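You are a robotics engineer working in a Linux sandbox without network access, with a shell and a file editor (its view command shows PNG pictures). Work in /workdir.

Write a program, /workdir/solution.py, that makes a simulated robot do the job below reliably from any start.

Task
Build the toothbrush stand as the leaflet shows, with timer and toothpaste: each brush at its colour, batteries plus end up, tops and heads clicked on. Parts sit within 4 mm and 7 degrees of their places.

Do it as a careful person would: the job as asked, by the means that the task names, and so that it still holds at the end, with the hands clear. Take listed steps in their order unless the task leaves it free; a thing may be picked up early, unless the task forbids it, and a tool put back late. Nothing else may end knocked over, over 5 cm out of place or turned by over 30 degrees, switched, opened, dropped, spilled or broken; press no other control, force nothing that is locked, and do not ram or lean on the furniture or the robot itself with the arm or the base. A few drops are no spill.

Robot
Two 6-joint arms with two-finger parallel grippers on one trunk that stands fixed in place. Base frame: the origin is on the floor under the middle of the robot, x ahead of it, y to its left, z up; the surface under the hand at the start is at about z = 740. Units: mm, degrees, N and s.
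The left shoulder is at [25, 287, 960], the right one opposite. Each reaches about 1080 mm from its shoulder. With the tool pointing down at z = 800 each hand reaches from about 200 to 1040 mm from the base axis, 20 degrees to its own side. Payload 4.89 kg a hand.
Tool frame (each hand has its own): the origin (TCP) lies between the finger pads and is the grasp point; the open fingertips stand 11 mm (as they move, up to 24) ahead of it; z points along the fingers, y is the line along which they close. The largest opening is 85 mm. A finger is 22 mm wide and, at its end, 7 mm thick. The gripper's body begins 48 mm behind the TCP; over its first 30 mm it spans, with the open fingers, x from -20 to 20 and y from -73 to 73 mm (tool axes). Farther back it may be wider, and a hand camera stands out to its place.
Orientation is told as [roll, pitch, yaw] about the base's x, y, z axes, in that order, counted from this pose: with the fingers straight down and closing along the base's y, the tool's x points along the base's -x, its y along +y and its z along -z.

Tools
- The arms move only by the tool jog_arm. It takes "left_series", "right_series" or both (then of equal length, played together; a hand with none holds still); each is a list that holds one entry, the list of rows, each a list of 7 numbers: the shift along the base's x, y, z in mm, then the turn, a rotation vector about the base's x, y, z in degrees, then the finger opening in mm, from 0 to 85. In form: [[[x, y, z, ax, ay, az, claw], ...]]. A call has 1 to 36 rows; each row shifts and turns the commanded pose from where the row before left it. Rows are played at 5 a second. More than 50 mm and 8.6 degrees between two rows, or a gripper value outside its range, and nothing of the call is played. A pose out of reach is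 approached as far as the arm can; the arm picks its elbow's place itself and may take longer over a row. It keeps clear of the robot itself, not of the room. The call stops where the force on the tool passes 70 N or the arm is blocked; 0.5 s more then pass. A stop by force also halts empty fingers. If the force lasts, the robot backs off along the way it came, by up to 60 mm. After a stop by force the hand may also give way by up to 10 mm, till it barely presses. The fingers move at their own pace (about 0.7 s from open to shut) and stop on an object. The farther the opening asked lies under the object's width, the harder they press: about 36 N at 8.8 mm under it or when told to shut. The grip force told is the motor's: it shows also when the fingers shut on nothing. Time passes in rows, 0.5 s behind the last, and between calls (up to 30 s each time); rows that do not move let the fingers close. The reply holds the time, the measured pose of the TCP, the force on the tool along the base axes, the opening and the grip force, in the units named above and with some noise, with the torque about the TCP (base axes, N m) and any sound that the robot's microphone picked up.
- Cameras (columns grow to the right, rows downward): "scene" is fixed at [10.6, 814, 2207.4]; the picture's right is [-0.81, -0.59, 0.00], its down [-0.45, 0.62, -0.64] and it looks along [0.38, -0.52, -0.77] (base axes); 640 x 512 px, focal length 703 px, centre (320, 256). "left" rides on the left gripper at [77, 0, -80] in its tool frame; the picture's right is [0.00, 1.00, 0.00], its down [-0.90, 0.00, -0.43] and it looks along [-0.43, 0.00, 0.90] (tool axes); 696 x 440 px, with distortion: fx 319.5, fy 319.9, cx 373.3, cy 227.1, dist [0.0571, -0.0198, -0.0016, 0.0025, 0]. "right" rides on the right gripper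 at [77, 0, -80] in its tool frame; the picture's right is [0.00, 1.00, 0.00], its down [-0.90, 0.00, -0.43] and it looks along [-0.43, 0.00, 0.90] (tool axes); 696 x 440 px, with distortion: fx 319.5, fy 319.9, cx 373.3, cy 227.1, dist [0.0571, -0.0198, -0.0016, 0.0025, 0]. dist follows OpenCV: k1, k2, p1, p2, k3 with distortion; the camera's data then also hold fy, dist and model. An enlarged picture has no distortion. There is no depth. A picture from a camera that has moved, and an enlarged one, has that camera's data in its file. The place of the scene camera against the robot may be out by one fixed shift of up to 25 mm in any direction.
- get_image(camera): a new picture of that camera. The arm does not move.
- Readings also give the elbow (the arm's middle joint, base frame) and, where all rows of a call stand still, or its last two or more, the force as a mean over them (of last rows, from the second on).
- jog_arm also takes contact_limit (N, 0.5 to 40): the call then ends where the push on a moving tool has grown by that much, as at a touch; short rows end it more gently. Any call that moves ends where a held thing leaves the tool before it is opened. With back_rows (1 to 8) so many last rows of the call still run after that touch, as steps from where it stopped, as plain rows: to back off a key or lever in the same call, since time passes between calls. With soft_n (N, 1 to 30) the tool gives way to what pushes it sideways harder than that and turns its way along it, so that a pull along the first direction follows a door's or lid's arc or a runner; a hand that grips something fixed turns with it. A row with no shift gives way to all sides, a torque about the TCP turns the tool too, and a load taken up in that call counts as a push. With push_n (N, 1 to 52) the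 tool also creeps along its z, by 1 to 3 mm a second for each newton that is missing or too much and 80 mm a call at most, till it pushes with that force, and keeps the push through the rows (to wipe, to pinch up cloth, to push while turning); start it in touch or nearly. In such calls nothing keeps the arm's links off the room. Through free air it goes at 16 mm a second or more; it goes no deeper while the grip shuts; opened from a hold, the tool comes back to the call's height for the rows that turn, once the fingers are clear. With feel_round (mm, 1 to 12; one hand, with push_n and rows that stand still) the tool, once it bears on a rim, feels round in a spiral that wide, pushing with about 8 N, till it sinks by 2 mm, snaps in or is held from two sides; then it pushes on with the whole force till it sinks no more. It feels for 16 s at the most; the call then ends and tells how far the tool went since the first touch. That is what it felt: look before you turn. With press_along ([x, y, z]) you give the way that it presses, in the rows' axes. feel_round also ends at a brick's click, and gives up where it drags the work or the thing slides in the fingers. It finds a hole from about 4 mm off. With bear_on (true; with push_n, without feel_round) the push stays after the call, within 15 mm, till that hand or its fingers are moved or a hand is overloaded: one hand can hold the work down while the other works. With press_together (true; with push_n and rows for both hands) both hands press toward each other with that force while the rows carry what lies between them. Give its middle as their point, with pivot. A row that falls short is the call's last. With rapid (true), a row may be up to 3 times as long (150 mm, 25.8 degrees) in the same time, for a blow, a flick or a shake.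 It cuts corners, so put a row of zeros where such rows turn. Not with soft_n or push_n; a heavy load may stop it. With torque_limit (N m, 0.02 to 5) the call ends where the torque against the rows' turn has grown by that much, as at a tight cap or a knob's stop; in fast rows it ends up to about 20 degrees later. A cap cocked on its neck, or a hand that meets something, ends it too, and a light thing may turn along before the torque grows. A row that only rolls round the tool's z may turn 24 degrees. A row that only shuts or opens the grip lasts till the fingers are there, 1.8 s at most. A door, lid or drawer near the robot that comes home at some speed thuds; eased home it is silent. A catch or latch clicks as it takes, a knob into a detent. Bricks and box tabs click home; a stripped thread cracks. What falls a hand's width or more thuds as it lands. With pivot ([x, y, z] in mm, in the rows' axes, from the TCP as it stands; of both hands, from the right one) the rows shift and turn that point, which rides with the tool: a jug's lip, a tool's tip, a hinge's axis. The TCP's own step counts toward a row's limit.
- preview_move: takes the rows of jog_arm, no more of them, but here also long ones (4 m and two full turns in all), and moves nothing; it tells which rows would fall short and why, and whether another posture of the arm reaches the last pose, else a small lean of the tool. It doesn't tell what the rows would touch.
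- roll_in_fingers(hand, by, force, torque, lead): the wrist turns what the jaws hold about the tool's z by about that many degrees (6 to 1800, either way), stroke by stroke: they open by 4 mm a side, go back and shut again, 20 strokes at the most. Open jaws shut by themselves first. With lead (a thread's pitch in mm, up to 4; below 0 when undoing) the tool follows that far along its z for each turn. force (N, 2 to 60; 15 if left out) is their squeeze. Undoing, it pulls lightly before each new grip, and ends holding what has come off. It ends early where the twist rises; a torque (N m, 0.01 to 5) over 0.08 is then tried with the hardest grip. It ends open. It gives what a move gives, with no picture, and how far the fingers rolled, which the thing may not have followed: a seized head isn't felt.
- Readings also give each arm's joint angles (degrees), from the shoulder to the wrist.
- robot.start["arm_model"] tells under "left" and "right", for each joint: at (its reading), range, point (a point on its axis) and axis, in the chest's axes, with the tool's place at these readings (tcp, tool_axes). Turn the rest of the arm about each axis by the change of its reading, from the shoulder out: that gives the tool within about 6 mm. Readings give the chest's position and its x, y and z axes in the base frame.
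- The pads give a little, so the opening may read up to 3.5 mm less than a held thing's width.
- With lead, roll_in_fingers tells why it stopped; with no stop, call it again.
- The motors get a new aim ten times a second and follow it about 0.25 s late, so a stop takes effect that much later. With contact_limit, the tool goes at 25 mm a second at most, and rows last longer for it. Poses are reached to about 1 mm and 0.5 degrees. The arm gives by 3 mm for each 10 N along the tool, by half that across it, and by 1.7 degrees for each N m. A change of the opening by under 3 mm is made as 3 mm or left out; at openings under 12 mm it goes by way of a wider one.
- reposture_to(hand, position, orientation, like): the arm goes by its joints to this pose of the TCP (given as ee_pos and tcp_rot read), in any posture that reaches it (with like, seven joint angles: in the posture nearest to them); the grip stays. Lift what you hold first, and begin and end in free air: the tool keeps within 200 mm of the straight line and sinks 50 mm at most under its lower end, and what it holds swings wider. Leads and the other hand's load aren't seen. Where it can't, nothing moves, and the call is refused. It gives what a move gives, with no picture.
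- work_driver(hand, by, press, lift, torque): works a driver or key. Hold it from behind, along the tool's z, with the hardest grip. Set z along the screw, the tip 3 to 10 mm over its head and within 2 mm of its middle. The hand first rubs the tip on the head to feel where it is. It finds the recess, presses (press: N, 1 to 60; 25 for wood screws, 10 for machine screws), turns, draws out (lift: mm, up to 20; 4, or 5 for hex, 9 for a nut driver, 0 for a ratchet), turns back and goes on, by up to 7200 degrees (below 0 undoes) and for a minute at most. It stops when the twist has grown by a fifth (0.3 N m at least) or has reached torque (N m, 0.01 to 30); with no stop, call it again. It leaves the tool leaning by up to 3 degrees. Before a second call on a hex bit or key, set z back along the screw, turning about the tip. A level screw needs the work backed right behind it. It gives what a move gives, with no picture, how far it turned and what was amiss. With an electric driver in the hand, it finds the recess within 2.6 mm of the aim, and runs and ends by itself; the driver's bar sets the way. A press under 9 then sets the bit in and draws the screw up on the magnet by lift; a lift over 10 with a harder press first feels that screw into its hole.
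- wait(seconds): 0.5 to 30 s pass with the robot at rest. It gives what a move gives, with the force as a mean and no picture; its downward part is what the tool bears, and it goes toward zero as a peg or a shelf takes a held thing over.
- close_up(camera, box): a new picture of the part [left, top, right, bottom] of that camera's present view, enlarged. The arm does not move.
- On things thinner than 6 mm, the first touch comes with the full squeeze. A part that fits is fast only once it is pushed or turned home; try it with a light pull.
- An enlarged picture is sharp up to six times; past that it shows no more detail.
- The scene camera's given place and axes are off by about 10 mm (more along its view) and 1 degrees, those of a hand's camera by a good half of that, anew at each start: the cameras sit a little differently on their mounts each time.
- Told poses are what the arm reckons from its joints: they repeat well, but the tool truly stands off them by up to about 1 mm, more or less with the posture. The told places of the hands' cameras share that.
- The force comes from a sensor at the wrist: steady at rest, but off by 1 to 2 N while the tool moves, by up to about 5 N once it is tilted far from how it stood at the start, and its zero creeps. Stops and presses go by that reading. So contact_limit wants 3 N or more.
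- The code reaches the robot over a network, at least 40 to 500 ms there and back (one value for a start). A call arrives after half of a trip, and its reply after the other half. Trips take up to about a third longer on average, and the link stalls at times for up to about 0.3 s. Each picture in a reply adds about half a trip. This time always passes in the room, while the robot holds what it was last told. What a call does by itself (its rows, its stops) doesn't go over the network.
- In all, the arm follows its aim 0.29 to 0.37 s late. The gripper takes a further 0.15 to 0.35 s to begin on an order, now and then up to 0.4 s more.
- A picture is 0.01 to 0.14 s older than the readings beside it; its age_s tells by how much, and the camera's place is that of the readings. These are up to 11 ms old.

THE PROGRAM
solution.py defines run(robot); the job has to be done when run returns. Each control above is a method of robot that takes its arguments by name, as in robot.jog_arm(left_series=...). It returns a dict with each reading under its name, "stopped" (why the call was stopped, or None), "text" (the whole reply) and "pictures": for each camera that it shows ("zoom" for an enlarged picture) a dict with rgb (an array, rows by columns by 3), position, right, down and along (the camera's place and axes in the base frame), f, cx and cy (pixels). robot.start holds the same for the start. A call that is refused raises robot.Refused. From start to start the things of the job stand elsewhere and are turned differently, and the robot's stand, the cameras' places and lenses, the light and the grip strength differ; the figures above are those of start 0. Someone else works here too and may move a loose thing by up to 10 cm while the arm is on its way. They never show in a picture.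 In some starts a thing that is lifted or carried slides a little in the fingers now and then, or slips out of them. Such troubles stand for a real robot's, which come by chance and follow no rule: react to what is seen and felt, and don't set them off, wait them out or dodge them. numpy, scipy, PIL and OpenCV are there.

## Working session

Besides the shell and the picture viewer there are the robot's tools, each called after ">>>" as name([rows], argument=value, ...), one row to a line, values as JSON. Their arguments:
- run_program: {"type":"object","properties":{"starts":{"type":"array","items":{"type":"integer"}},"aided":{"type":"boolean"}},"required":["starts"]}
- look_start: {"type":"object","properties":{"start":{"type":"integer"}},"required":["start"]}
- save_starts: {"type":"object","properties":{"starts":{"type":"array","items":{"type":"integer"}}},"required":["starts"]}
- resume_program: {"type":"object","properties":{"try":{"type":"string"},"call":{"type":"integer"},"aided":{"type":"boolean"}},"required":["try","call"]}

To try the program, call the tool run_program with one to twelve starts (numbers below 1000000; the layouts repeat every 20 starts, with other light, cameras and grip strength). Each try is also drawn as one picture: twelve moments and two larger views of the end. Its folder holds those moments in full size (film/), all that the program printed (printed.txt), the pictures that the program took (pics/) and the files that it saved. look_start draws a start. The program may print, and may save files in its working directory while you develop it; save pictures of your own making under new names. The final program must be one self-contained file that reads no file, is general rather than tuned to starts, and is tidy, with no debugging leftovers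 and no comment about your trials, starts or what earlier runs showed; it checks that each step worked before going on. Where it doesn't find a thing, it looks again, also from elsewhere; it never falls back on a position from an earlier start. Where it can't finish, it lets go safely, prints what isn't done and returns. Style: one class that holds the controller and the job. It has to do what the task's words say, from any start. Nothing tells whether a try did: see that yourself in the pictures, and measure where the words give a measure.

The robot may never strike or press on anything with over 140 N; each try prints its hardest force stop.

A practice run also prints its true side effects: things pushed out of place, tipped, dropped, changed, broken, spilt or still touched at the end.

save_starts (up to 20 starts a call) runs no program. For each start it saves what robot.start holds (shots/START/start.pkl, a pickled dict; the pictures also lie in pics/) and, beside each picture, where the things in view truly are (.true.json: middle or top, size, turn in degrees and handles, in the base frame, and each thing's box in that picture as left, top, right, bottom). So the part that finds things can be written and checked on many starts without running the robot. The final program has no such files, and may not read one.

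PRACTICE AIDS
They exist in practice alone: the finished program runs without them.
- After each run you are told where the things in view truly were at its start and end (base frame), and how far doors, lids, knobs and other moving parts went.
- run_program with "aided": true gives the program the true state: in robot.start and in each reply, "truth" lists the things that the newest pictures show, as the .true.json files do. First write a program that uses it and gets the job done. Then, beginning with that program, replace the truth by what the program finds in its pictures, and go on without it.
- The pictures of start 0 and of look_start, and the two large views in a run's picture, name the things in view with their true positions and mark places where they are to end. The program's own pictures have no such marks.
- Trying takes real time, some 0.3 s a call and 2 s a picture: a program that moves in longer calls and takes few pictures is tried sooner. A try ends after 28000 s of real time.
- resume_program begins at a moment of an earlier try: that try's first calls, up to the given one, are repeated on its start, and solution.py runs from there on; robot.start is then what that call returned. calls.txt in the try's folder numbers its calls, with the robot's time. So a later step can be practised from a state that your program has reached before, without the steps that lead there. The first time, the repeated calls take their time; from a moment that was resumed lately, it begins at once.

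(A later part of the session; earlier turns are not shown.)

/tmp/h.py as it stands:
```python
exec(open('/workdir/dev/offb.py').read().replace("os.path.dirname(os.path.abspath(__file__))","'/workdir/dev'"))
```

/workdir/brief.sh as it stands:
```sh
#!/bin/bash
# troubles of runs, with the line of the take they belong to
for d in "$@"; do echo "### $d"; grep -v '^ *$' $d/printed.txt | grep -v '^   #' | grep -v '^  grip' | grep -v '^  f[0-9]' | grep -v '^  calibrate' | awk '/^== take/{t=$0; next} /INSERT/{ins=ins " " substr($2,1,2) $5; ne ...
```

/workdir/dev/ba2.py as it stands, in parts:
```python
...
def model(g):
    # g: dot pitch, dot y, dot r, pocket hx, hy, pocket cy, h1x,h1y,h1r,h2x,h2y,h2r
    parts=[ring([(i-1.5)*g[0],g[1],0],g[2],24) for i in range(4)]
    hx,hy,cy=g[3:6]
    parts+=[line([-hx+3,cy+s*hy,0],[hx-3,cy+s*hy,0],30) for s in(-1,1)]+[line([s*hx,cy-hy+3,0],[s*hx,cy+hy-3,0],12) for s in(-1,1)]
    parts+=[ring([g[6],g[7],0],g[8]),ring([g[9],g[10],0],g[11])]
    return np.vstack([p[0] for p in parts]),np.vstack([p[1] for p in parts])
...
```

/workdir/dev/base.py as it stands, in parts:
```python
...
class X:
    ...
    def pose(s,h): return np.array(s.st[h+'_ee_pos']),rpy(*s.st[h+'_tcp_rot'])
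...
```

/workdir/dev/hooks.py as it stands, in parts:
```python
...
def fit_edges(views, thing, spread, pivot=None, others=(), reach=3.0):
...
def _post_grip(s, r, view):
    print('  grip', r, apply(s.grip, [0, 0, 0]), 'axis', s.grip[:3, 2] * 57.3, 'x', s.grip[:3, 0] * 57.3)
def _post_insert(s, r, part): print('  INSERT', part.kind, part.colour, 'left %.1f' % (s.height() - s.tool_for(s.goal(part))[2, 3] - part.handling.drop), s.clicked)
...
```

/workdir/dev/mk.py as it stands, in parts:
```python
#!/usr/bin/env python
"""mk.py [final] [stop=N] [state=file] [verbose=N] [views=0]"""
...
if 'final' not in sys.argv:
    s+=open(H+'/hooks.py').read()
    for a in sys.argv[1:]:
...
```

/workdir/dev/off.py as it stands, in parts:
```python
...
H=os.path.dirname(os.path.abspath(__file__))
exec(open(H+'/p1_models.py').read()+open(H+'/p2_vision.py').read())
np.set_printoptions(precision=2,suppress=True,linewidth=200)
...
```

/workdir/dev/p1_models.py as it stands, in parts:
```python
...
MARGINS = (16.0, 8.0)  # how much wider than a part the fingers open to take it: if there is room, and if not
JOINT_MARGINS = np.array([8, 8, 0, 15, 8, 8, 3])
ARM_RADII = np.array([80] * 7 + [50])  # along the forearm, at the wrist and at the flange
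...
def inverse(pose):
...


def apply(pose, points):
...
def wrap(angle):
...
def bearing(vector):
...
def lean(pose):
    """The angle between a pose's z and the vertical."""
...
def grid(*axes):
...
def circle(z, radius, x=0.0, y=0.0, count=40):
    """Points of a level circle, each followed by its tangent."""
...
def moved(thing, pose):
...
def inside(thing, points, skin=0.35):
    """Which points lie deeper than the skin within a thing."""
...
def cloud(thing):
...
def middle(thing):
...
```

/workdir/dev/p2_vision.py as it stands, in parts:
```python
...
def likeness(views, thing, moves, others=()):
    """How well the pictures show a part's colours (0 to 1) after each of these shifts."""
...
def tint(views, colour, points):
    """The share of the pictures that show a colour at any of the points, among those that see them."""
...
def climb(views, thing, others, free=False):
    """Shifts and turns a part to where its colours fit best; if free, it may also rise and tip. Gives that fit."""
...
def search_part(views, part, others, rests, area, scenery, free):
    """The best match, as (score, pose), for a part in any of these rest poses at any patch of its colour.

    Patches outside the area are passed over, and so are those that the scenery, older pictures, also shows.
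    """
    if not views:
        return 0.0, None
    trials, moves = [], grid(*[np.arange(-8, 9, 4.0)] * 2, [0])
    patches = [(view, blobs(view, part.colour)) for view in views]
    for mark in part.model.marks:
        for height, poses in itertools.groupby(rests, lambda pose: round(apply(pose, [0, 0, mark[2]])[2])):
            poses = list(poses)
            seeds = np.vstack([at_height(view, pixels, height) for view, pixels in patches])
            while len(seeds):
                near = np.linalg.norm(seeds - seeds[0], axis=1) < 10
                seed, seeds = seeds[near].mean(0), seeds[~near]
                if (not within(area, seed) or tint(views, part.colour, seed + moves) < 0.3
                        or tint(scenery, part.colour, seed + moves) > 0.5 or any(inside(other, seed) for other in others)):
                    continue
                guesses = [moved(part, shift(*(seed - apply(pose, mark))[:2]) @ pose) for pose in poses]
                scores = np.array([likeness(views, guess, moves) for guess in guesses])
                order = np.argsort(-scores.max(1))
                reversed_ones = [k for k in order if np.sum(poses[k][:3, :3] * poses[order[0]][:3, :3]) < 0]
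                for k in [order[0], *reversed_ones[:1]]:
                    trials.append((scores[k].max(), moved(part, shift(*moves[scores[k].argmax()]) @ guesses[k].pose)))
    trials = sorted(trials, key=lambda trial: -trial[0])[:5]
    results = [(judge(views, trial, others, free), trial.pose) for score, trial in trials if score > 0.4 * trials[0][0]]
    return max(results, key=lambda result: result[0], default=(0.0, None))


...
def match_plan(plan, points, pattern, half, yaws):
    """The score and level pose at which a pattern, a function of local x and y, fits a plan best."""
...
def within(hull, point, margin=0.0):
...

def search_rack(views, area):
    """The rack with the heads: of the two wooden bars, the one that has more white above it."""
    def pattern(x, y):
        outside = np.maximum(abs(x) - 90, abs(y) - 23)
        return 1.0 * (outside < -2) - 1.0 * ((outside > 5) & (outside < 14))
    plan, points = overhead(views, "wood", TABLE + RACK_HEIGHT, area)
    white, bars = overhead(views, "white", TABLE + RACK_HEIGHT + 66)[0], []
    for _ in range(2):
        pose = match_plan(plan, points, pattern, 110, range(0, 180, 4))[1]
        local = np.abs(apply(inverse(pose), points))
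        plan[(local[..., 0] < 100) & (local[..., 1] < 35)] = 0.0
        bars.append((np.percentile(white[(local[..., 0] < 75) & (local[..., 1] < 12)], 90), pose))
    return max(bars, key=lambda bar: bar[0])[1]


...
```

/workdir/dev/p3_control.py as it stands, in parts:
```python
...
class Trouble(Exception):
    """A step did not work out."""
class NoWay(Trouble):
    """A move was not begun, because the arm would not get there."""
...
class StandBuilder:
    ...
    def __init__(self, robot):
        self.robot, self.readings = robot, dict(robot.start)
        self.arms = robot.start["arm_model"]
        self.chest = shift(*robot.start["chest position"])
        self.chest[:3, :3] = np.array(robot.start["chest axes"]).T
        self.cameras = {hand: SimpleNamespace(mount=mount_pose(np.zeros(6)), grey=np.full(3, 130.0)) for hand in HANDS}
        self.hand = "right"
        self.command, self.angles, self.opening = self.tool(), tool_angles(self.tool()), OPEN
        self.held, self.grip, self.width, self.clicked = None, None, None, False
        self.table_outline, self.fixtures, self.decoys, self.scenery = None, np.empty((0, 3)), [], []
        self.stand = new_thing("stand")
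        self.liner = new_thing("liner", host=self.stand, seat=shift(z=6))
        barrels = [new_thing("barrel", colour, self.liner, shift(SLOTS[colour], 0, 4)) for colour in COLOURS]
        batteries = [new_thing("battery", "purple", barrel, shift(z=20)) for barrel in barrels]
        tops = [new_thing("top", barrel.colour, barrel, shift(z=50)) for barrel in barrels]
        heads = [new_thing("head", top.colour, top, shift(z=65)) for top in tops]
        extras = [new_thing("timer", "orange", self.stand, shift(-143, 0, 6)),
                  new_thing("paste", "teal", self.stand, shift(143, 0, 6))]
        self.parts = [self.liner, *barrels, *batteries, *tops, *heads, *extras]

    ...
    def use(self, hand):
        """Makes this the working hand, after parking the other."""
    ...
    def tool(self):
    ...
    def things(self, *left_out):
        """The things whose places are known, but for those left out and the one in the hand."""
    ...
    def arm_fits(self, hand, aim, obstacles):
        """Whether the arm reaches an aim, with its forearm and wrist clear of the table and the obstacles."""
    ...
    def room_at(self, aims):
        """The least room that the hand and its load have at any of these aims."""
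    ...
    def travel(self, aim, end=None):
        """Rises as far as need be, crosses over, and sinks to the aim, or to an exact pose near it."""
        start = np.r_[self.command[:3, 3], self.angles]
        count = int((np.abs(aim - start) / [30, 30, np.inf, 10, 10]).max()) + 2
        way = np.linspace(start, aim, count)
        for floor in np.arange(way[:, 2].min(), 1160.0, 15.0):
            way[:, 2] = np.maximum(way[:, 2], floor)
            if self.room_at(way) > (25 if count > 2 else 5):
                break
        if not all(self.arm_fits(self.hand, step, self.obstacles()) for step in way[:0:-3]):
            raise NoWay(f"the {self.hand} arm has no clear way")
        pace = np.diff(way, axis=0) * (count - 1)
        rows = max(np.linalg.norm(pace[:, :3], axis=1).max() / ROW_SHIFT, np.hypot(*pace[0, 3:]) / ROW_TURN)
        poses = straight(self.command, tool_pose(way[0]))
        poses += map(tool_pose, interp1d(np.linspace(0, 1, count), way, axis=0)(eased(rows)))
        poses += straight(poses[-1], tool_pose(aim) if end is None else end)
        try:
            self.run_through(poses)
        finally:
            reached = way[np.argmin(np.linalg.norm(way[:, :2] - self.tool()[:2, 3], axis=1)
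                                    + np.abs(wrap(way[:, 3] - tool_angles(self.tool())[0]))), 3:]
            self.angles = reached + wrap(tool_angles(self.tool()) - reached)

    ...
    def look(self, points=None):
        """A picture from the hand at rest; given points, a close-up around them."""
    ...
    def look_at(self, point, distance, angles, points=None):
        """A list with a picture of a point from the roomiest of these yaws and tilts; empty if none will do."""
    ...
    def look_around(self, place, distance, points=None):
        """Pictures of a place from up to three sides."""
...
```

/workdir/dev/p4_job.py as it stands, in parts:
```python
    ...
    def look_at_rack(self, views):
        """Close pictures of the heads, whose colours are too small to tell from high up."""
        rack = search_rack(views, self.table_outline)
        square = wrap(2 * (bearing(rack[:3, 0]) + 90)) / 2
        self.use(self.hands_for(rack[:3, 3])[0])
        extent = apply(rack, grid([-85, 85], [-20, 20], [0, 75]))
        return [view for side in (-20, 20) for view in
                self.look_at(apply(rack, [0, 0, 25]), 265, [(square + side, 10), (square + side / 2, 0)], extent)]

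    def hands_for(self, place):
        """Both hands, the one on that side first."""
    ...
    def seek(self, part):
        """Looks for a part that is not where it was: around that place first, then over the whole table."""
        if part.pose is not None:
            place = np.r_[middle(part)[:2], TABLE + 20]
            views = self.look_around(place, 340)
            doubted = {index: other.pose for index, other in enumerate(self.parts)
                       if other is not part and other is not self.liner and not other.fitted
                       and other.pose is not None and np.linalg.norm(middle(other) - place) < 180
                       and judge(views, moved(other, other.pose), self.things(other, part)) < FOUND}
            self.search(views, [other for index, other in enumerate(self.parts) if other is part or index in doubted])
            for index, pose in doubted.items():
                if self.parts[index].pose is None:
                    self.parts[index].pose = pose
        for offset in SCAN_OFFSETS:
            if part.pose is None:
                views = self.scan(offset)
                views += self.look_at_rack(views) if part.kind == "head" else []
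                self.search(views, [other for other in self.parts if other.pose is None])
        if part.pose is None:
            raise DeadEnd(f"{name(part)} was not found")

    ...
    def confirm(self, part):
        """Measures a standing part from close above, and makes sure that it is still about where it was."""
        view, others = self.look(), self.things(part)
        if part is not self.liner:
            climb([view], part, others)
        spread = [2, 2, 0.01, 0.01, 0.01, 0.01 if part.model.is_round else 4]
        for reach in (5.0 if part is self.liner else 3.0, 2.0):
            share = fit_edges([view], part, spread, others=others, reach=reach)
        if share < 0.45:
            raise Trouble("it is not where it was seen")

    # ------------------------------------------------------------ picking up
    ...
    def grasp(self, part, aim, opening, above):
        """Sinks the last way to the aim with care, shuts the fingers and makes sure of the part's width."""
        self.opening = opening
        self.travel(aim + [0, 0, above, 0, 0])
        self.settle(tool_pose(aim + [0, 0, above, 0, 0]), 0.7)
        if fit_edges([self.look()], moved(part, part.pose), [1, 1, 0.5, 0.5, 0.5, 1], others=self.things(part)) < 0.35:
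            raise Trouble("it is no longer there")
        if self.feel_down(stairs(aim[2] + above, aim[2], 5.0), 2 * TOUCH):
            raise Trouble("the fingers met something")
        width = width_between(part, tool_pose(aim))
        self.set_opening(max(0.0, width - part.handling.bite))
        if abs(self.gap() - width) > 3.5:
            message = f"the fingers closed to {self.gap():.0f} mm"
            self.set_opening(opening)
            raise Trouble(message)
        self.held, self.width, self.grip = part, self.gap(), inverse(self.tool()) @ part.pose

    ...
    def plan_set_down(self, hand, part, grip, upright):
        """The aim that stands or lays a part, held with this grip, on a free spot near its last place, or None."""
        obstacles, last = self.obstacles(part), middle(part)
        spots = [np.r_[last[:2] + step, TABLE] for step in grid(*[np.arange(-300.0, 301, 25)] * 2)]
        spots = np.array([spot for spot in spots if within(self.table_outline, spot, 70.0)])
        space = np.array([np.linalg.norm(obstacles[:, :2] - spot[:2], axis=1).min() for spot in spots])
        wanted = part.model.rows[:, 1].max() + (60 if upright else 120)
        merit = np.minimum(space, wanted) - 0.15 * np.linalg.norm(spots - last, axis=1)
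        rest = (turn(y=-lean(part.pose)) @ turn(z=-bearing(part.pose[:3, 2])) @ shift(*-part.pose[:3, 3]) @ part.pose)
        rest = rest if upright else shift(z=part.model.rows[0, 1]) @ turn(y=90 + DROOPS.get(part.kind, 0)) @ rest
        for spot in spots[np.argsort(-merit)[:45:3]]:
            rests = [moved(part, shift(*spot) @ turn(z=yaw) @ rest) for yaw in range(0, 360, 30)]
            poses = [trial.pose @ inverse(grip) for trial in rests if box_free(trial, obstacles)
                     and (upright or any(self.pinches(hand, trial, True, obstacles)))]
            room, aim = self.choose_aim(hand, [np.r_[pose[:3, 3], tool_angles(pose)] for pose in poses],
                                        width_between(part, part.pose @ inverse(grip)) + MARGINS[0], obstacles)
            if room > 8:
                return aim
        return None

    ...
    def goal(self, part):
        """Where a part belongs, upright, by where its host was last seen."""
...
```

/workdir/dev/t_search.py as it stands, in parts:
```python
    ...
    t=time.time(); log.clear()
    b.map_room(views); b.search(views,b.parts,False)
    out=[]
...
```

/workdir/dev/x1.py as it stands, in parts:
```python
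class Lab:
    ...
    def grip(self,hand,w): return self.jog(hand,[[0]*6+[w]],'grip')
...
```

```bash
cd /workdir/dev; cp -r /workdir/dev /tmp/dev_backup_$(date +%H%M) 2>/dev/null; python - <<'EOF'
import re
def sub(f,a,b,n=1):
    s=open(f).read(); assert s.count(a)==n,(f,a,s.count(a)); open(f,'w').write(s.replace(a,b))
# reach
sub('p1_models.py','JOINT_MARGINS = np.array([8, 8, 0, 15, 8, 8, 3])','JOINT_MARGINS = np.array([8, 8, 0, 8, 8, 8, 3])\nREACH = 1050.0')
# rack
sub('p2_vision.py','''def search_rack(views, area):
    """The rack with the heads: of the two wooden bars, the one that has more white above it."""''','''def search_rack(views, area, last):
    """The rack: of the two wooden bars, the one near its last pose, or at first the one with the white heads on it."""''')
sub('p2_vision.py','''        pose = match_plan(plan, points, pattern, 110, range(0, 180, 4))[1]
        local = np.abs(apply(inverse(pose), points))
        plan[(local[..., 0] < 100) & (local[..., 1] < 35)] = 0.0
        bars.append((np.percentile(white[(local[..., 0] < 75) & (local[..., 1] < 12)], 90), pose))
''','''        score, pose = match_plan(plan, points, pattern, 110, range(0, 180, 4))
        local = np.abs(apply(inverse(pose), points))
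        plan[(local[..., 0] < 100) & (local[..., 1] < 35)] = 0.0
        heads = np.percentile(white[(local[..., 0] < 75) & (local[..., 1] < 12)], 90)
        bars.append((heads if last is None else score - np.linalg.norm(pose[:2, 3] - last[:2, 3]) / 300, pose))
''')
sub('p2_vision.py','''                if (not within(area, seed) or tint(views, part.colour, seed + moves) < 0.3
                        or tint(scenery, part.colour, seed + moves) > 0.5 or any(inside(other, seed) for other in others)):
''','''                if (not within(area, seed) or np.hypot(*seed[:2]) > REACH or any(inside(other, seed) for other in others)
                        or tint(views, part.colour, seed + moves) < 0.3 or tint(scenery, part.colour, seed + moves) > 0.5):
''')
sub('p4_job.py','''        rack = search_rack(views, self.table_outline)
        square = wrap(2 * (bearing(rack[:3, 0]) + 90)) / 2
        self.use(self.hands_for(rack[:3, 3])[0])
        extent = apply(rack, grid([-85, 85], [-20, 20], [0, 75]))
        return [view for side in (-20, 20) for view in
                self.look_at(apply(rack, [0, 0, 25]), 265, [(square + side, 10), (square + side / 2, 0)], extent)]
''','''        self.rack = search_rack(views, self.table_outline, self.rack)
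        square, centre = wrap(2 * (bearing(self.rack[:3, 0]) + 90)) / 2, apply(self.rack, [0, 0, 25])
        extent = apply(self.rack, grid([-85, 85], [-20, 20], [0, 75]))
        self.use(self.hands_for(centre)[0])
        return [view for side in (-20, 20)
                for view in self.look_at(centre, 265, [(square + side, 10), (square + side / 2, 0)], extent)]
''')
sub('p3_control.py','''        self.table_outline, self.fixtures, self.decoys, self.scenery = None, np.empty((0, 3)), [], []
''','''        self.table_outline, self.rack = None, None
        self.fixtures, self.decoys, self.scenery = np.empty((0, 3)), [], []
''')
sub('p4_job.py','''            views = self.look_around(place, 340)
''','''            views = self.look_around(place, 340, place + circle(0, 150)[:, :3])
            views += self.look_at_rack(views) if part.kind == "head" else []
''')
# travel
sub('p3_control.py','''        way = np.linspace(start, aim, count)
        for floor in np.arange(way[:, 2].min(), 1160.0, 15.0):
            way[:, 2] = np.maximum(way[:, 2], floor)
            if self.room_at(way) > (25 if count > 2 else 5):
                break
        if not all(self.arm_fits(self.hand, step, self.obstacles()) for step in way[:0:-3]):
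            raise NoWay(f"the {self.hand} arm has no clear way")
''','''        way, obstacles = np.linspace(start, aim, count), self.obstacles()
        for floor in np.arange(way[:, 2].min(), 1200.0, 15.0):
            way[:, 2] = np.maximum(way[:, 2], floor)
            if (self.room_at(way) > (25 if count > 2 else 5)
                    and all(self.arm_fits(self.hand, step, obstacles) for step in way[:0:-3])):
                break
        else:
            raise NoWay(f"the {self.hand} arm has no clear way")
''')
sub('p4_job.py','''        """The aim that stands or lays a part, held with this grip, on a free spot near its last place, or None."""
        obstacles, last = self.obstacles(part), middle(part)
''','''        """The aim that stands or lays a part, held with this grip, on a free spot, or None.

        A toppled part stays near its place; an upright one goes halfway to its goal, where either hand gets it.
        """
        obstacles = self.obstacles(part)
        last = middle(part) if lean(part.pose) > 12 else (middle(part) + self.goal(part)[:3, 3]) / 2
''')
EOF
sed -n 1,40p /tmp/t5.py; ls ../runs/027_start104 | head -30; ls ../runs/026_start7 | grep -c pkl; ls ../runs/026_start7 | grep confirm | head -40
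```

```text
exec(open('/tmp/h.py').read())
def true_heads(truth):
    r=[t for t in truth if t['name']=='red brush head'][0]; y=[t for t in truth if t['name']=='yellow brush head'][0]
    R=turn(z=r['yaw']); out=[]
    for k in range(4):
        c=np.array(r['centre'],float)+44*k*R[:3,0]*np.sign(R[:3,0]@(np.array(y['centre'])-r['centre']))
        out.append(shift(c[0],c[1],752)@R@shift(0,2.5,0))
    return out
for d in sorted(glob.glob('/workdir/runs/027*'))[:3]+['/workdir/runs/021_start2']:
    fs=sorted(glob.glob(d+'/search_*.pkl'),key=lambda f:int(f.split('_')[-1][:-4]))
    b,views,wanted,truth=lsearch(fs[0])
    T=true_heads(truth); heads=[moved(p,t) for p,t in zip(b.parts[13:17],T)]
    print(d,len(views))
    for h in heads[:3]:
        others=[o for o in heads if o is not h]
        nearest = sorted(views, key=lambda view: -magnification(view, middle(h)))[:4]
        L=[];S=[];S2=[]
        for spin in range(0,360,30):
            t=moved(h,h.pose@turn(z=spin)); L.append(likeness(views,t,np.zeros((1,3)),others)[0])
            S.append(fit_edges(nearest,moved(t,t.pose),[1.5,1.5,.01,.01,.01,4],others=others))
            S2.append(fit_edges(nearest[:2],moved(t,t.pose),[1.5,1.5,.01,.01,.01,4],others=others))
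        print('  L',np.array(L)); print('  S',np.array(S)); print('  2',np.array(S2))
calls.txt
film
film.png
pics
printed.txt
search_69.pkl
search_79.pkl
search_88.pkl
solution.py
state_69.pkl
19
f000_confirm_liner_None.jpg
f005_confirm_barrel_red.jpg
f010_confirm_barrel_yellow.jpg
f015_confirm_barrel_green.jpg
f020_confirm_barrel_blue.jpg
f025_confirm_battery_purple.jpg
f030_confirm_battery_purple.jpg
f035_confirm_battery_purple.jpg
f040_confirm_battery_purple.jpg
f050_confirm_top_red.jpg
f060_confirm_top_yellow.jpg
f068_confirm_top_green.jpg
f073_confirm_top_blue.jpg
f078_confirm_head_red.jpg
f083_confirm_head_yellow.jpg
f088_confirm_head_green.jpg
f093_confirm_head_blue.jpg
f098_confirm_timer_orange.jpg
f103_confirm_paste_teal.jpg
```

```bash
cd /workdir/dev; grep -n "REACH\|self.rack\|1200.0\|halfway" p*.py | cut -c1-170; python mk.py views=0 && echo built; cd ../runs/026_start7; python ../../mont.py /tmp/m1.png 3 0.8 f078_confirm_head_red.jpg f088_confirm_head_green.jpg f050_confirm_top_red.jpg f025_confirm_battery_purple.jpg f098_confirm_timer_orange.jpg f103_confirm_paste_teal.jpg
```

```text
p1_models.py:33:REACH = 1050.0
p2_vision.py:220:                if (not within(area, seed) or np.hypot(*seed[:2]) > REACH or any(inside(other, seed) for other in others)
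p3_control.py:29:        self.table_outline, self.rack = None, None
p3_control.py:183:        for floor in np.arange(way[:, 2].min(), 1200.0, 15.0):
p4_job.py:37:        self.rack = search_rack(views, self.table_outline, self.rack)
p4_job.py:38:        square, centre = wrap(2 * (bearing(self.rack[:3, 0]) + 90)) / 2, apply(self.rack, [0, 0, 25])
p4_job.py:39:        extent = apply(self.rack, grid([-85, 85], [-20, 20], [0, 75]))
p4_job.py:207:        A toppled part stays near its place; an upright one goes halfway to its goal, where either hand gets it.
built
```

View /tmp/m1.png

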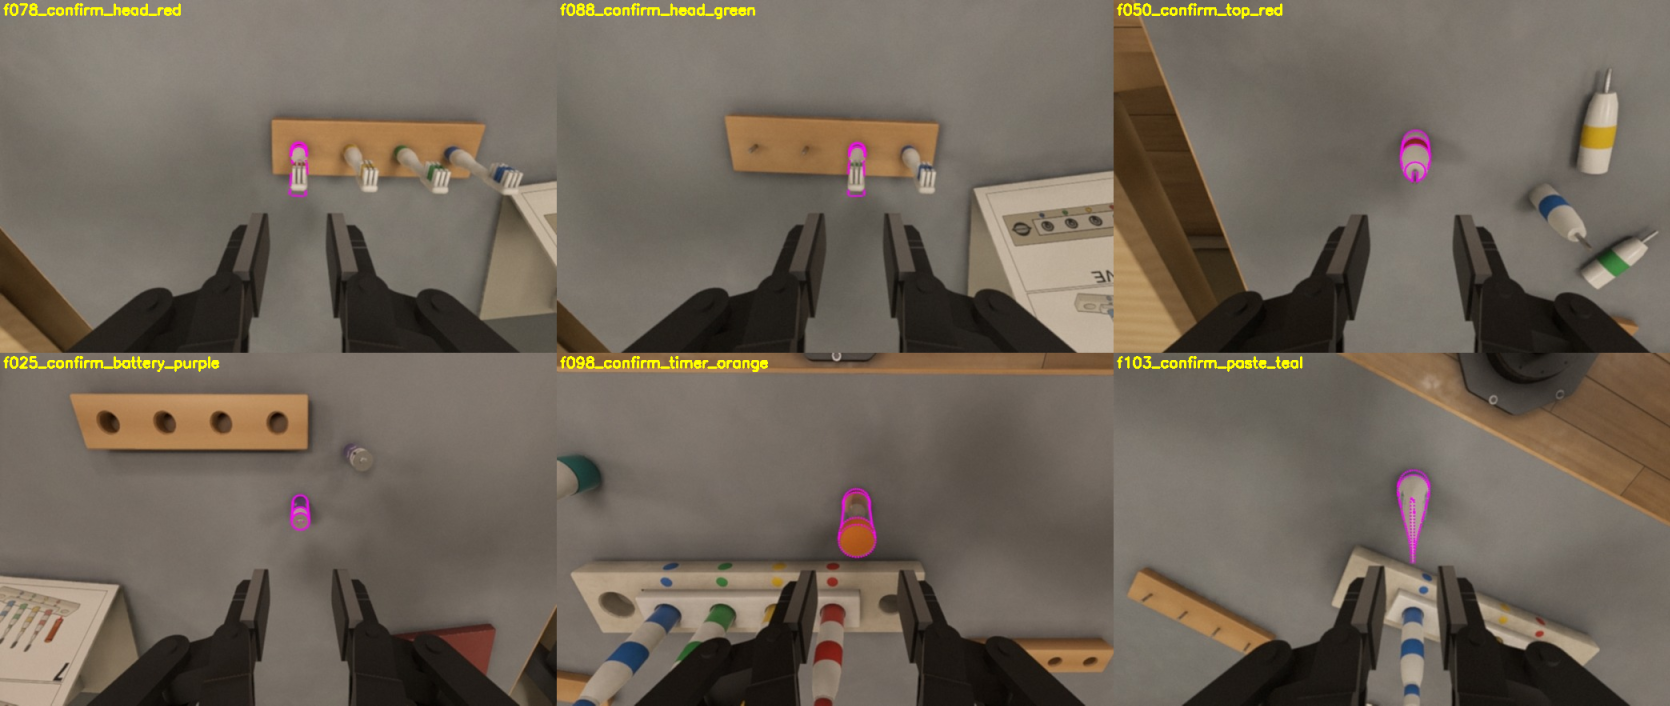

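```bash
cd /workdir/dev; F=$(for d in ../runs/02[5-7]_* ../runs/021_*; do ls $d/search_*.pkl 2>/dev/null | sort -t_ -k3 -n | head -1; done); echo $F | wc -w; sed -i 's/b.map_room(views); b.search(views,b.parts,False)/b.map_room(views[:8]); b.search(views,b.parts,False)/' t_search.py; (OMP_NUM_THREADS=1 python t_search.py odd $F > /tmp/o1.txt 2>&1 &) ; OMP_NUM_THREADS=1 python t_search.py even $F > /tmp/o2.txt 2>&1; sleep 20; cat /tmp/o1.txt /tmp/o2.txt | cut -c1-260
```

```text
12
025_start104 13s li  bar0.56 bay0.54 bag0.41 bab0.54 bap0.64 bap0.63 bap0.58 bap0.49 tor0.80L toy0.77L tog0.75L tob0.80L her0.48 hey0.54 heg0.51 heb0.55 tio0.63 pat0.47
025_start113 13s li  bar0.51 bay0.56 bag0.57 bab0.53 bap0.65 bap0.61 bap0.57 bap0.51 tor0.78L toy0.78L tog0.81L tob0.66L her0.56 hey0.59 heg0.55 heb0.55 tio0.57 pat0.50
027_start104 14s li  bar0.54 bay0.56 bag0.45 bab0.54 bap0.66 bap0.62 bap0.58 bap0.47 tor0.81L toy0.78L tog0.76L tob0.80L her0.48 hey0.56 heg0.55 heb0.55 tio0.64 pat0.45
027_start19 13s li  bar0.46 bay0.57 bag0.35 bab0.42 bap0.63 bap0.60 bap0.57 bap0.55 tor0.78L toy0.73L tog0.83L tob0.71L her0.62 hey0.63 heg0.51 heb0.56 tio0.60 pat0.62
027_start8 13s li  bar0.42 bay0.61 bag0.34 bab0.47 bap0.65 bap0.62 bap0.60 bap0.60 tor0.81L toy0.82L tog0.80L tob0.71L her0.58 hey0.58 heg0.49 heb0.56 tio0.68 pat0.36
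021_start5 14s li  bar0.45 bay0.52 bag0.47 bab0.51 bap0.68 bap0.66 bap0.65 bap0.62 tor0.84L toy0.76L tog0.79L tob0.76L her0.53 hey0.56 heg0.55 heb0.57 tio0.64 pat0.55
025_start101 13s li  bar0.56 bay0.55 bag0.50 bab0.44 bap0.70 bap0.66 bap0.57 bap0.50 tor0.74L toy0.80L tog0.73L tob0.82L her0.50 hey0.56 heg0.48 heb0.49 tio0.47 pat0.60
025_start109 14s li  bar0.53 bay0.59 bag0.52 bab0.62 bap0.61 bap0.59 bap0.57 bap0.55 tor0.77L toy0.60L tog0.62L tob0.57L her0.53 hey0.50 heg0.47 heb0.45 tio0.65 pat0.43
027_start0 15s li  bar0.38 bay0.52 bag0.38 bab0.43 bap0.66 bap0.64 bap0.59 bap0.57 tor0.70L toy0.74L tog0.65L tob0.64L her0.46 hey0.53 heg0.46 heb0.49 tio0.59 pat0.47
027_start11 16s li  bar0.61 bay0.60 bag0.50 bab0.60 bap0.78 bap0.74 bap0.68 bap0.65 tor0.74L toy0.81L tog0.57L tob0.76L her0.60 hey0.55!y-9 heg0.48 heb0.57 tio0.70 pat0.58
027_start3 12s li  bar0.42 bay0.64 bag0.45 bab0.52 bap0.75 bap0.70 bap0.57 bap0.55 tor0.81L toy0.72L tog0.68L tob0.77L her0.37 hey0.37 heg0.34 heb0.36 tio0.65 pat0.55
021_start2 13s li  bar0.48 bay0.55 bag0.45 bab0.48 bap0.65 bap0.61 bap0.41 bap0.39 tor0.78 toy0.86L tog0.78L tob0.80L her0.60 hey0.64 heg0.52 heb0.60 tio0.50 pat0.50
```

```bash
cd /workdir/dev; df -h /workdir | tail -1; python - <<'EOF'
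def sub(f,a,b,n=1):
    s=open(f).read(); assert s.count(a)==n,(f,a,s.count(a)); open(f,'w').write(s.replace(a,b))
sub('p4_job.py','''        view, others = self.look(), self.things(part)
        if part is not self.liner:
            climb([view], part, others)
        spread = [2, 2, 0.01, 0.01, 0.01, 0.01 if part.model.is_round else 4]
        for reach in (5.0 if part is self.liner else 3.0, 2.0):
            share = fit_edges([view], part, spread, others=others, reach=reach)
        if share < 0.45:
            raise Trouble("it is not where it was seen")
''','''        view, seen = self.look(cloud(part)), moved(part, part.pose)
        spread = [2.5, 2.5, 0.01, 0.01, 0.01, 0.01 if part.model.is_round else 6]
        for reach in (5.0, 2.0):
            share = fit_edges([view], seen, spread, others=self.things(part), reach=reach)
        if share < 0.45:
            raise Trouble("it is not where it was seen")
        part.pose = seen.pose
''')
sub('p4_job.py','''        if fit_edges([self.look()], moved(part, part.pose), [1, 1, 0.5, 0.5, 0.5, 1], others=self.things(part)) < 0.35:
''','''        view = self.look(cloud(part))
        if fit_edges([view], moved(part, part.pose), [1, 1, 0.5, 0.5, 0.5, 1], others=self.things(part)) < 0.35:
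''')
sub('hooks.py',"""'x', s.grip[:3, 0] * 57.3)""","""'x', s.grip[:3, 0] * 57.3, 'colour %.2f' % (likeness([view], moved(s.held, s.tool() @ s.grip), np.zeros((1, 3)))[0] if s.held.colour else 0))""")
EOF
python mk.py && echo ok
```

```text
/dev/vda        252G  4.6G   77G   6% /
ok
```

>>> run_program(starts=[104,0,19,6], aided=true)

```text
start 104: the program ran to its end; ended at 1126 s after 533 calls; force stops 0; side effects: none; picture: runs/028_start104/film.png
truly, at the start (base frame, mm): stone stand middle [497.0, -89.0, 753.0], turned -86.0 degrees; white liner middle [393.0, -140.0, 756.0], turned 92.0 degrees; red brush barrel middle [623.0, 387.0, 769.0], turned 53.0 degrees; brush battery middle [514.0, 298.0, 765.0], turned -164.0 degrees; yellow brush barrel middle [756.0, 159.0, 769.0], turned 149.0 degrees; brush battery middle [400.0, 252.0, 765.0], turned -70.0 degrees; green brush barrel middle [323.0, -58.0, 769.0], turned -166.0 degrees; brush battery middle [609.0, -13.0, 765.0], turned -67.0 degrees; blue brush barrel middle [702.0, 200.0, 769.0], turned 77.0 degrees; brush battery middle [653.0, 1.0, 765.0], turned -106.0 degrees; sand timer middle [533.0, 246.0, 782.0], turned 108.0 degrees; mint toothpaste middle [361.0, -361.0, 800.0], turned 49.0 degrees; red motor top middle [505.0, -419.0, 751.0], turned -133.0 degrees; red brush head middle [660.0, -481.0, 789.0], turned -58.0 degrees; yellow motor top middle [568.0, -564.0, 751.0], turned 21.0 degrees; yellow brush head middle [637.0, -444.0, 789.0], turned -58.0 degrees
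truly, at the end (base frame, mm): stone stand middle [497.0, -89.0, 753.0], turned -86.0 degrees; white liner middle [497.0, -89.0, 762.0], turned 95.0 degrees; red brush barrel middle [491.0, -7.0, 779.0], turned 51.0 degrees; brush battery middle [504.0, -171.0, 795.0], turned -132.0 degrees; yellow brush barrel middle [495.0, -61.0, 779.0], turned 107.0 degrees; green brush barrel middle [500.0, -117.0, 779.0], turned 152.0 degrees; brush battery middle [495.0, -60.0, 795.0], turned -70.0 degrees; blue brush barrel middle [504.0, -171.0, 779.0], turned 33.0 degrees; brush battery middle [491.0, -6.0, 795.0], turned -68.0 degrees; sand timer middle [486.0, 54.0, 788.0], turned 49.0 degrees; mint toothpaste middle [508.0, -231.0, 806.0], turned 94.0 degrees; red motor top middle [491.0, -7.0, 842.0], turned -100.0 degrees; red brush head middle [488.0, -7.0, 902.0], turned -86.0 degrees; yellow motor top middle [495.0, -61.0, 842.0], turned -85.0 degrees; yellow brush head middle [493.0, -61.0, 902.0], turned -86.0 degrees; green motor top middle [500.0, -117.0, 842.0], turned -40.0 degrees

start 0: the program ran to its end; ended at 1200 s after 597 calls; force stops 0; side effects: none; picture: runs/028_start0/film.png
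truly, at the start (base frame, mm): stone stand middle [695.0, -113.0, 753.0], turned 62.0 degrees; white liner middle [525.0, -223.0, 756.0], turned -92.0 degrees; red brush barrel middle [810.0, 176.0, 769.0], turned 23.0 degrees; brush battery middle [562.0, 144.0, 765.0], turned -78.0 degrees; yellow brush barrel middle [486.0, -49.0, 769.0], turned 40.0 degrees; brush battery middle [540.0, 74.0, 765.0], turned -106.0 degrees; green brush barrel middle [635.0, 174.0, 769.0], turned -92.0 degrees; brush battery middle [677.0, 164.0, 765.0], turned -66.0 degrees; blue brush barrel middle [890.0, 264.0, 769.0], turned -35.0 degrees; brush battery middle [620.0, 253.0, 765.0], turned -13.0 degrees; sand timer middle [584.0, 206.0, 782.0], turned -143.0 degrees; mint toothpaste middle [525.0, -445.0, 800.0], turned 151.0 degrees; red motor top middle [593.0, -391.0, 751.0], turned 89.0 degrees; red brush head middle [810.0, -526.0, 789.0], turned -71.0 degrees; yellow motor top middle [664.0, -637.0, 751.0], turned -134.0 degrees; yellow brush head middle [796.0, -484.0, 789.0], turned -71.0 degrees
truly, at the end (base frame, mm): stone stand middle [695.0, -113.0, 753.0], turned 62.0 degrees; white liner middle [694.0, -112.0, 762.0], turned -119.0 degrees; red brush barrel middle [654.0, -184.0, 779.0], turned 23.0 degrees; brush battery middle [654.0, -184.0, 795.0], turned -101.0 degrees; yellow brush barrel middle [681.0, -137.0, 779.0], turned 56.0 degrees; brush battery middle [734.0, -39.0, 795.0], turned -106.0 degrees; green brush barrel middle [708.0, -88.0, 779.0], turned -74.0 degrees; brush battery middle [681.0, -137.0, 795.0], turned -70.0 degrees; blue brush barrel middle [733.0, -39.0, 779.0], turned -18.0 degrees; brush battery middle [707.0, -88.0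, 795.0], turned 77.0 degrees; sand timer middle [627.0, -239.0, 788.0], turned -42.0 degrees; mint toothpaste middle [763.0, 14.0, 806.0], turned 60.0 degrees; red motor top middle [654.0, -184.0, 842.0], turned 73.0 degrees; red brush head middle [656.0, -186.0, 902.0], turned 62.0 degrees; yellow motor top middle [681.0, -137.0, 842.0], turned -73.0 degrees; yellow brush head middle [683.0, -138.0, 902.0], turned 61.0 degrees

start 19: the program ran to its end; ended at 1389 s after 664 calls; force stops 0; side effects: none; picture: runs/028_start19/film.png
truly, at the start (base frame, mm): stone stand middle [680.0, -149.0, 753.0], turned 93.0 degrees; white liner middle [505.0, -210.0, 756.0], turned 102.0 degrees; red brush barrel middle [502.0, -61.0, 769.0], turned 149.0 degrees; brush battery middle [699.0, 342.0, 765.0], turned -96.0 degrees; yellow brush barrel middle [579.0, 137.0, 769.0], turned 155.0 degrees; brush battery middle [585.0, 221.0, 765.0], turned -146.0 degrees; green brush barrel middle [816.0, -146.0, 769.0], turned -84.0 degrees; brush battery middle [759.0, 103.0, 765.0], turned -113.0 degrees; blue brush barrel middle [779.0, -99.0, 769.0], turned -163.0 degrees; brush battery middle [581.0, 75.0, 765.0], turned -81.0 degrees; sand timer middle [519.0, 19.0, 782.0], turned -78.0 degrees; mint toothpaste middle [434.0, -421.0, 800.0], turned 3.0 degrees; red motor top middle [604.0, -479.0, 751.0], turned -159.0 degrees; red brush head middle [750.0, -555.0, 789.0], turned -103.0 degrees; yellow motor top middle [514.0, -561.0, 751.0], turned 11.0 degrees; yellow brush head middle [761.0, -512.0, 789.0], turned -103.0 degrees
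truly, at the end (base frame, mm): stone stand middle [680.0, -149.0, 753.0], turned 93.0 degrees; white liner middle [680.0, -148.0, 762.0], turned 93.0 degrees; red brush barrel middle [684.0, -231.0, 779.0], turned 150.0 degrees; brush battery middle [684.0, -231.0, 795.0], turned -102.0 degrees; yellow brush barrel middle [681.0, -176.0, 779.0], turned 112.0 degrees; brush battery middle [681.0, -176.0, 795.0], turned -137.0 degrees; green brush barrel middle [678.0, -121.0, 779.0], turned -126.0 degrees; brush battery middle [675.0, -66.0, 795.0], turned -98.0 degrees; blue brush barrel middle [675.0, -66.0, 779.0], turned 155.0 degrees; brush battery middle [677.0, -121.0, 795.0], turned -67.0 degrees; sand timer middle [687.0, -291.0, 788.0], turned 45.0 degrees; mint toothpaste middle [674.0, -6.0, 806.0], turned -89.0 degrees; red motor top middle [684.0, -231.0, 842.0], turned -74.0 degrees; red brush head middle [686.0, -231.0, 902.0], turned 93.0 degrees; yellow motor top middle [681.0, -176.0, 842.0], turned -132.0 degrees; yellow brush head middle [684.0, -176.0, 902.0], turned 93.0 degrees

start 6: the program ran to its end; ended at 943 s after 503 calls; force stops 0; side effects: none; picture: runs/028_start6/film.png
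truly, at the start (base frame, mm): stone stand middle [631.0, 38.0, 753.0], turned -69.0 degrees; white liner middle [468.0, -50.0, 756.0], turned -89.0 degrees; red brush barrel middle [736.0, 447.0, 769.0], turned -30.0 degrees; brush battery middle [443.0, 508.0, 765.0], turned 86.0 degrees; yellow brush barrel middle [767.0, 165.0, 769.0], turned 121.0 degrees; brush battery middle [523.0, 376.0, 765.0], turned -75.0 degrees; green brush barrel middle [581.0, 404.0, 769.0], turned -48.0 degrees; brush battery middle [492.0, 132.0, 765.0], turned 38.0 degrees; blue brush barrel middle [428.0, 369.0, 769.0], turned 73.0 degrees; brush battery middle [768.0, 52.0, 765.0], turned -11.0 degrees; sand timer middle [497.0, 210.0, 782.0], turned 144.0 degrees; mint toothpaste middle [461.0, -306.0, 800.0], turned 123.0 degrees; red motor top middle [609.0, -313.0, 781.0], turned -94.0 degrees; red brush head middle [694.0, -392.0, 789.0], turned -124.0 degrees; yellow motor top middle [617.0, -502.0, 751.0], turned -100.0 degrees; yellow brush head middle [718.0, -356.0, 789.0], turned -124.0 degrees
truly, at the end (base frame, mm): stone stand middle [631.0, 38.0, 753.0], turned -69.0 degrees; white liner middle [631.0, 37.0, 762.0], turned -69.0 degrees; red brush barrel middle [603.0, 115.0, 779.0], turned -28.0 degrees; brush battery middle [661.0, -40.0, 795.0], turned 88.0 degrees; yellow brush barrel middle [622.0, 64.0, 779.0], turned 97.0 degrees; brush battery middle [623.0, 64.0, 795.0], turned -69.0 degrees; green brush barrel middle [641.0, 12.0, 779.0], turned -72.0 degrees; brush battery middle [641.0, 12.0, 795.0], turned 57.0 degrees; blue brush barrel middle [661.0, -40.0, 779.0], turned 50.0 degrees; sand timer middle [581.0, 171.0, 788.0], turned 105.0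 degrees; mint toothpaste middle [682.0, -96.0, 806.0], turned 110.0 degrees; red motor top middle [603.0, 115.0, 842.0], turned -64.0 degrees; red brush head middle [600.0, 114.0, 902.0], turned -69.0 degrees; yellow motor top middle [622.0, 64.0, 842.0], turned 155.0 degrees; yellow brush head middle [620.0, 63.0, 902.0], turned -70.0 degrees; green motor top middle [641.0, 12.0, 842.0], turned 156.0 degrees
```

```bash
cd /workdir; ./brief.sh runs/028_*; for d in runs/028_*; do echo $d; grep -h '^  f[0-9]' $d/printed.txt | awk '{split($1,a,"_"); k=a[2]; n=length(a); key=a[2] "_" a[n-1]; s[key]=s[key] " " $3} END{for(k in s) print "  " k s[k]}' | sort | grep -v judge | cut -c1-150 | grep "confirm\|grasp"; done
```

```text
### runs/028_start0
== take liner None call 51 t 94.1 wall 89
the liner: it did not go in
== take timer orange call 501 t 1007.7 wall 999
the timer: the left arm has no clear way
the timer: the left arm has no clear way
  found time ora 606,-15
== take timer orange call 528 t 1059.3 wall 1037
the timer: the left arm has no clear way
the timer: the left arm has no clear way
  found time ora 566,-102
== take paste teal call 573 t 1138.8 wall 1097
The stand is complete.
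wall 1139 
INS li0.0 ba-0.6 ba-0.4 ba0.2 ba-0.2 ba-0.5 ba0.1 ba-0.1 ba0.1 to-5.4 to-5.6 to-5.4 to-5.4 he-0.1 he-0.2 he0.5 he-0.2 ti-1.6 pa-0.4
### runs/028_start104
== take paste teal call 504 t 1058.8 wall 1034
The stand is complete.
wall 1080 
INS li-0.3 ba0.3 ba-1.5 ba0.7 ba0.7 ba-0.2 ba-0.4 ba-0.6 ba0.1 to-5.1 to-0.7 to-4.8 to1.3 he0.5 he1.2 he1.0 he1.3 ti-1.9 pa0.7
### runs/028_start19
== take battery purple call 149 t 305.3 wall 254
the battery of the red brush: there is no room for the hand at its place
the battery of the red brush: there is no room for the hand at its place
  found batt pur 792,5
== take head red call 442 t 904.1 wall 824
the red head: there is no room for the hand at its place
the red head: there is no room for the hand at its place
  found head red 665,-394
== take head yellow call 497 t 1024.3 wall 941
the yellow head: there is no room for the hand at its place
the yellow head: there is no room for the hand at its place
  found head yel 671,-394
== take head yellow call 529 t 1079.8 wall 989
the yellow head: there is no room for the hand at its place
the yellow head: there is no room for the hand at its place
  found head yel 576,-285
== take paste teal call 642 t 1333.1 wall 1214
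The stand is complete.
wall 1253 
INS li-0.5 ba-0.4 ba-0.2 ba-0.3 ba-0.5 ba0.3 ba0.1 ba0.3 ba-0.2 to-6.0 to-5.5 to-5.8 to-3.0 he0.2 he1.0 he-1.2 he-1.0 ti-0.4 pa-0.5
### runs/028_start6
== take paste teal call 474 t 879.6 wall 880
The stand is complete.
wall 927 
INS li-0.2 ba0.4 ba0.0 ba0.4 ba0.4 ba0.2 ba-0.2 ba-0.3 ba-0.5 to-5.0 to-5.3 to-2.0 to-5.1 he-0.1 he-1.2 he0.2 he0.3 ti-2.9 pa0.5
runs/028_start0
  confirm_barrel 0.98 0.98 0.98 0.98
  confirm_battery 0.98 0.98 0.98 0.98
  confirm_head 0.97 0.97 0.98 0.97
  confirm_liner 0.66
  confirm_paste 0.73
  confirm_timer 0.86 0.83 0.90
  confirm_top 0.92 0.89 0.91 0.90
  grasp_barrel 0.98 0.95 0.99 0.99
  grasp_battery 0.98 0.98 1.00 0.96
  grasp_head 0.94 0.91 0.93 0.97
  grasp_liner 0.92
  grasp_paste 0.75
  grasp_timer 0.79 0.87 0.90
  grasp_top 0.87 0.94 0.89 0.90 0.95 0.86 0.93 0.87 0.89
runs/028_start104
  confirm_barrel 0.97 0.97 0.98 0.97
  confirm_battery 0.99 0.98 0.99 0.99
  confirm_head 0.94 0.97 0.98 0.98
  confirm_liner 0.79
  confirm_paste 0.67
  confirm_timer 0.85
  confirm_top 0.92 0.87 0.89 0.91
  grasp_barrel 1.00 1.00 0.98 1.00
  grasp_battery 0.99 0.99 0.99 0.98
  grasp_head 0.93 0.94 0.93 0.95
  grasp_liner 0.96
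  grasp_paste 0.80
  grasp_timer 0.80
  grasp_top 0.97 0.90 0.97 0.88 0.92 0.85 0.89 0.93
runs/028_start19
  confirm_barrel 0.98 0.97 0.98 0.98
  confirm_battery 0.98 0.97 0.98 0.98 0.99
  confirm_head 0.87 0.88 0.98 0.97 0.98 0.97 0.97
  confirm_liner 0.85
  confirm_paste 0.70
  confirm_timer 0.85
  confirm_top 0.91 0.91 0.90 0.89
  grasp_barrel 0.97 0.99 0.97 0.99
  grasp_battery 0.98 0.93 0.98 0.98 0.98
  grasp_head 0.97 0.88 0.96 0.96 0.97 0.98 0.93
  grasp_liner 0.94
  grasp_paste 0.80
  grasp_timer 0.80
  grasp_top 0.96 0.91 0.82 0.90 0.96 0.91 0.93 0.82 0.92
runs/028_start6
  confirm_barrel 0.97 0.98 0.99 0.99
  confirm_battery 0.98 0.98 0.98 0.97
  confirm_head 0.95 0.97 0.96 0.96
  confirm_liner 0.84
  confirm_paste 0.73
  confirm_timer 0.83
  confirm_top 0.88 0.85 0.88 0.86
  grasp_barrel 0.98 0.99 0.98 0.99
  grasp_battery 0.97 0.98 1.00 0.96
  grasp_head 0.95 0.93 0.96 0.95
  grasp_liner 0.96
  grasp_paste 0.77
  grasp_timer 0.85
  grasp_top 0.91 1.00 0.83 0.99 0.87 0.99 0.82
```

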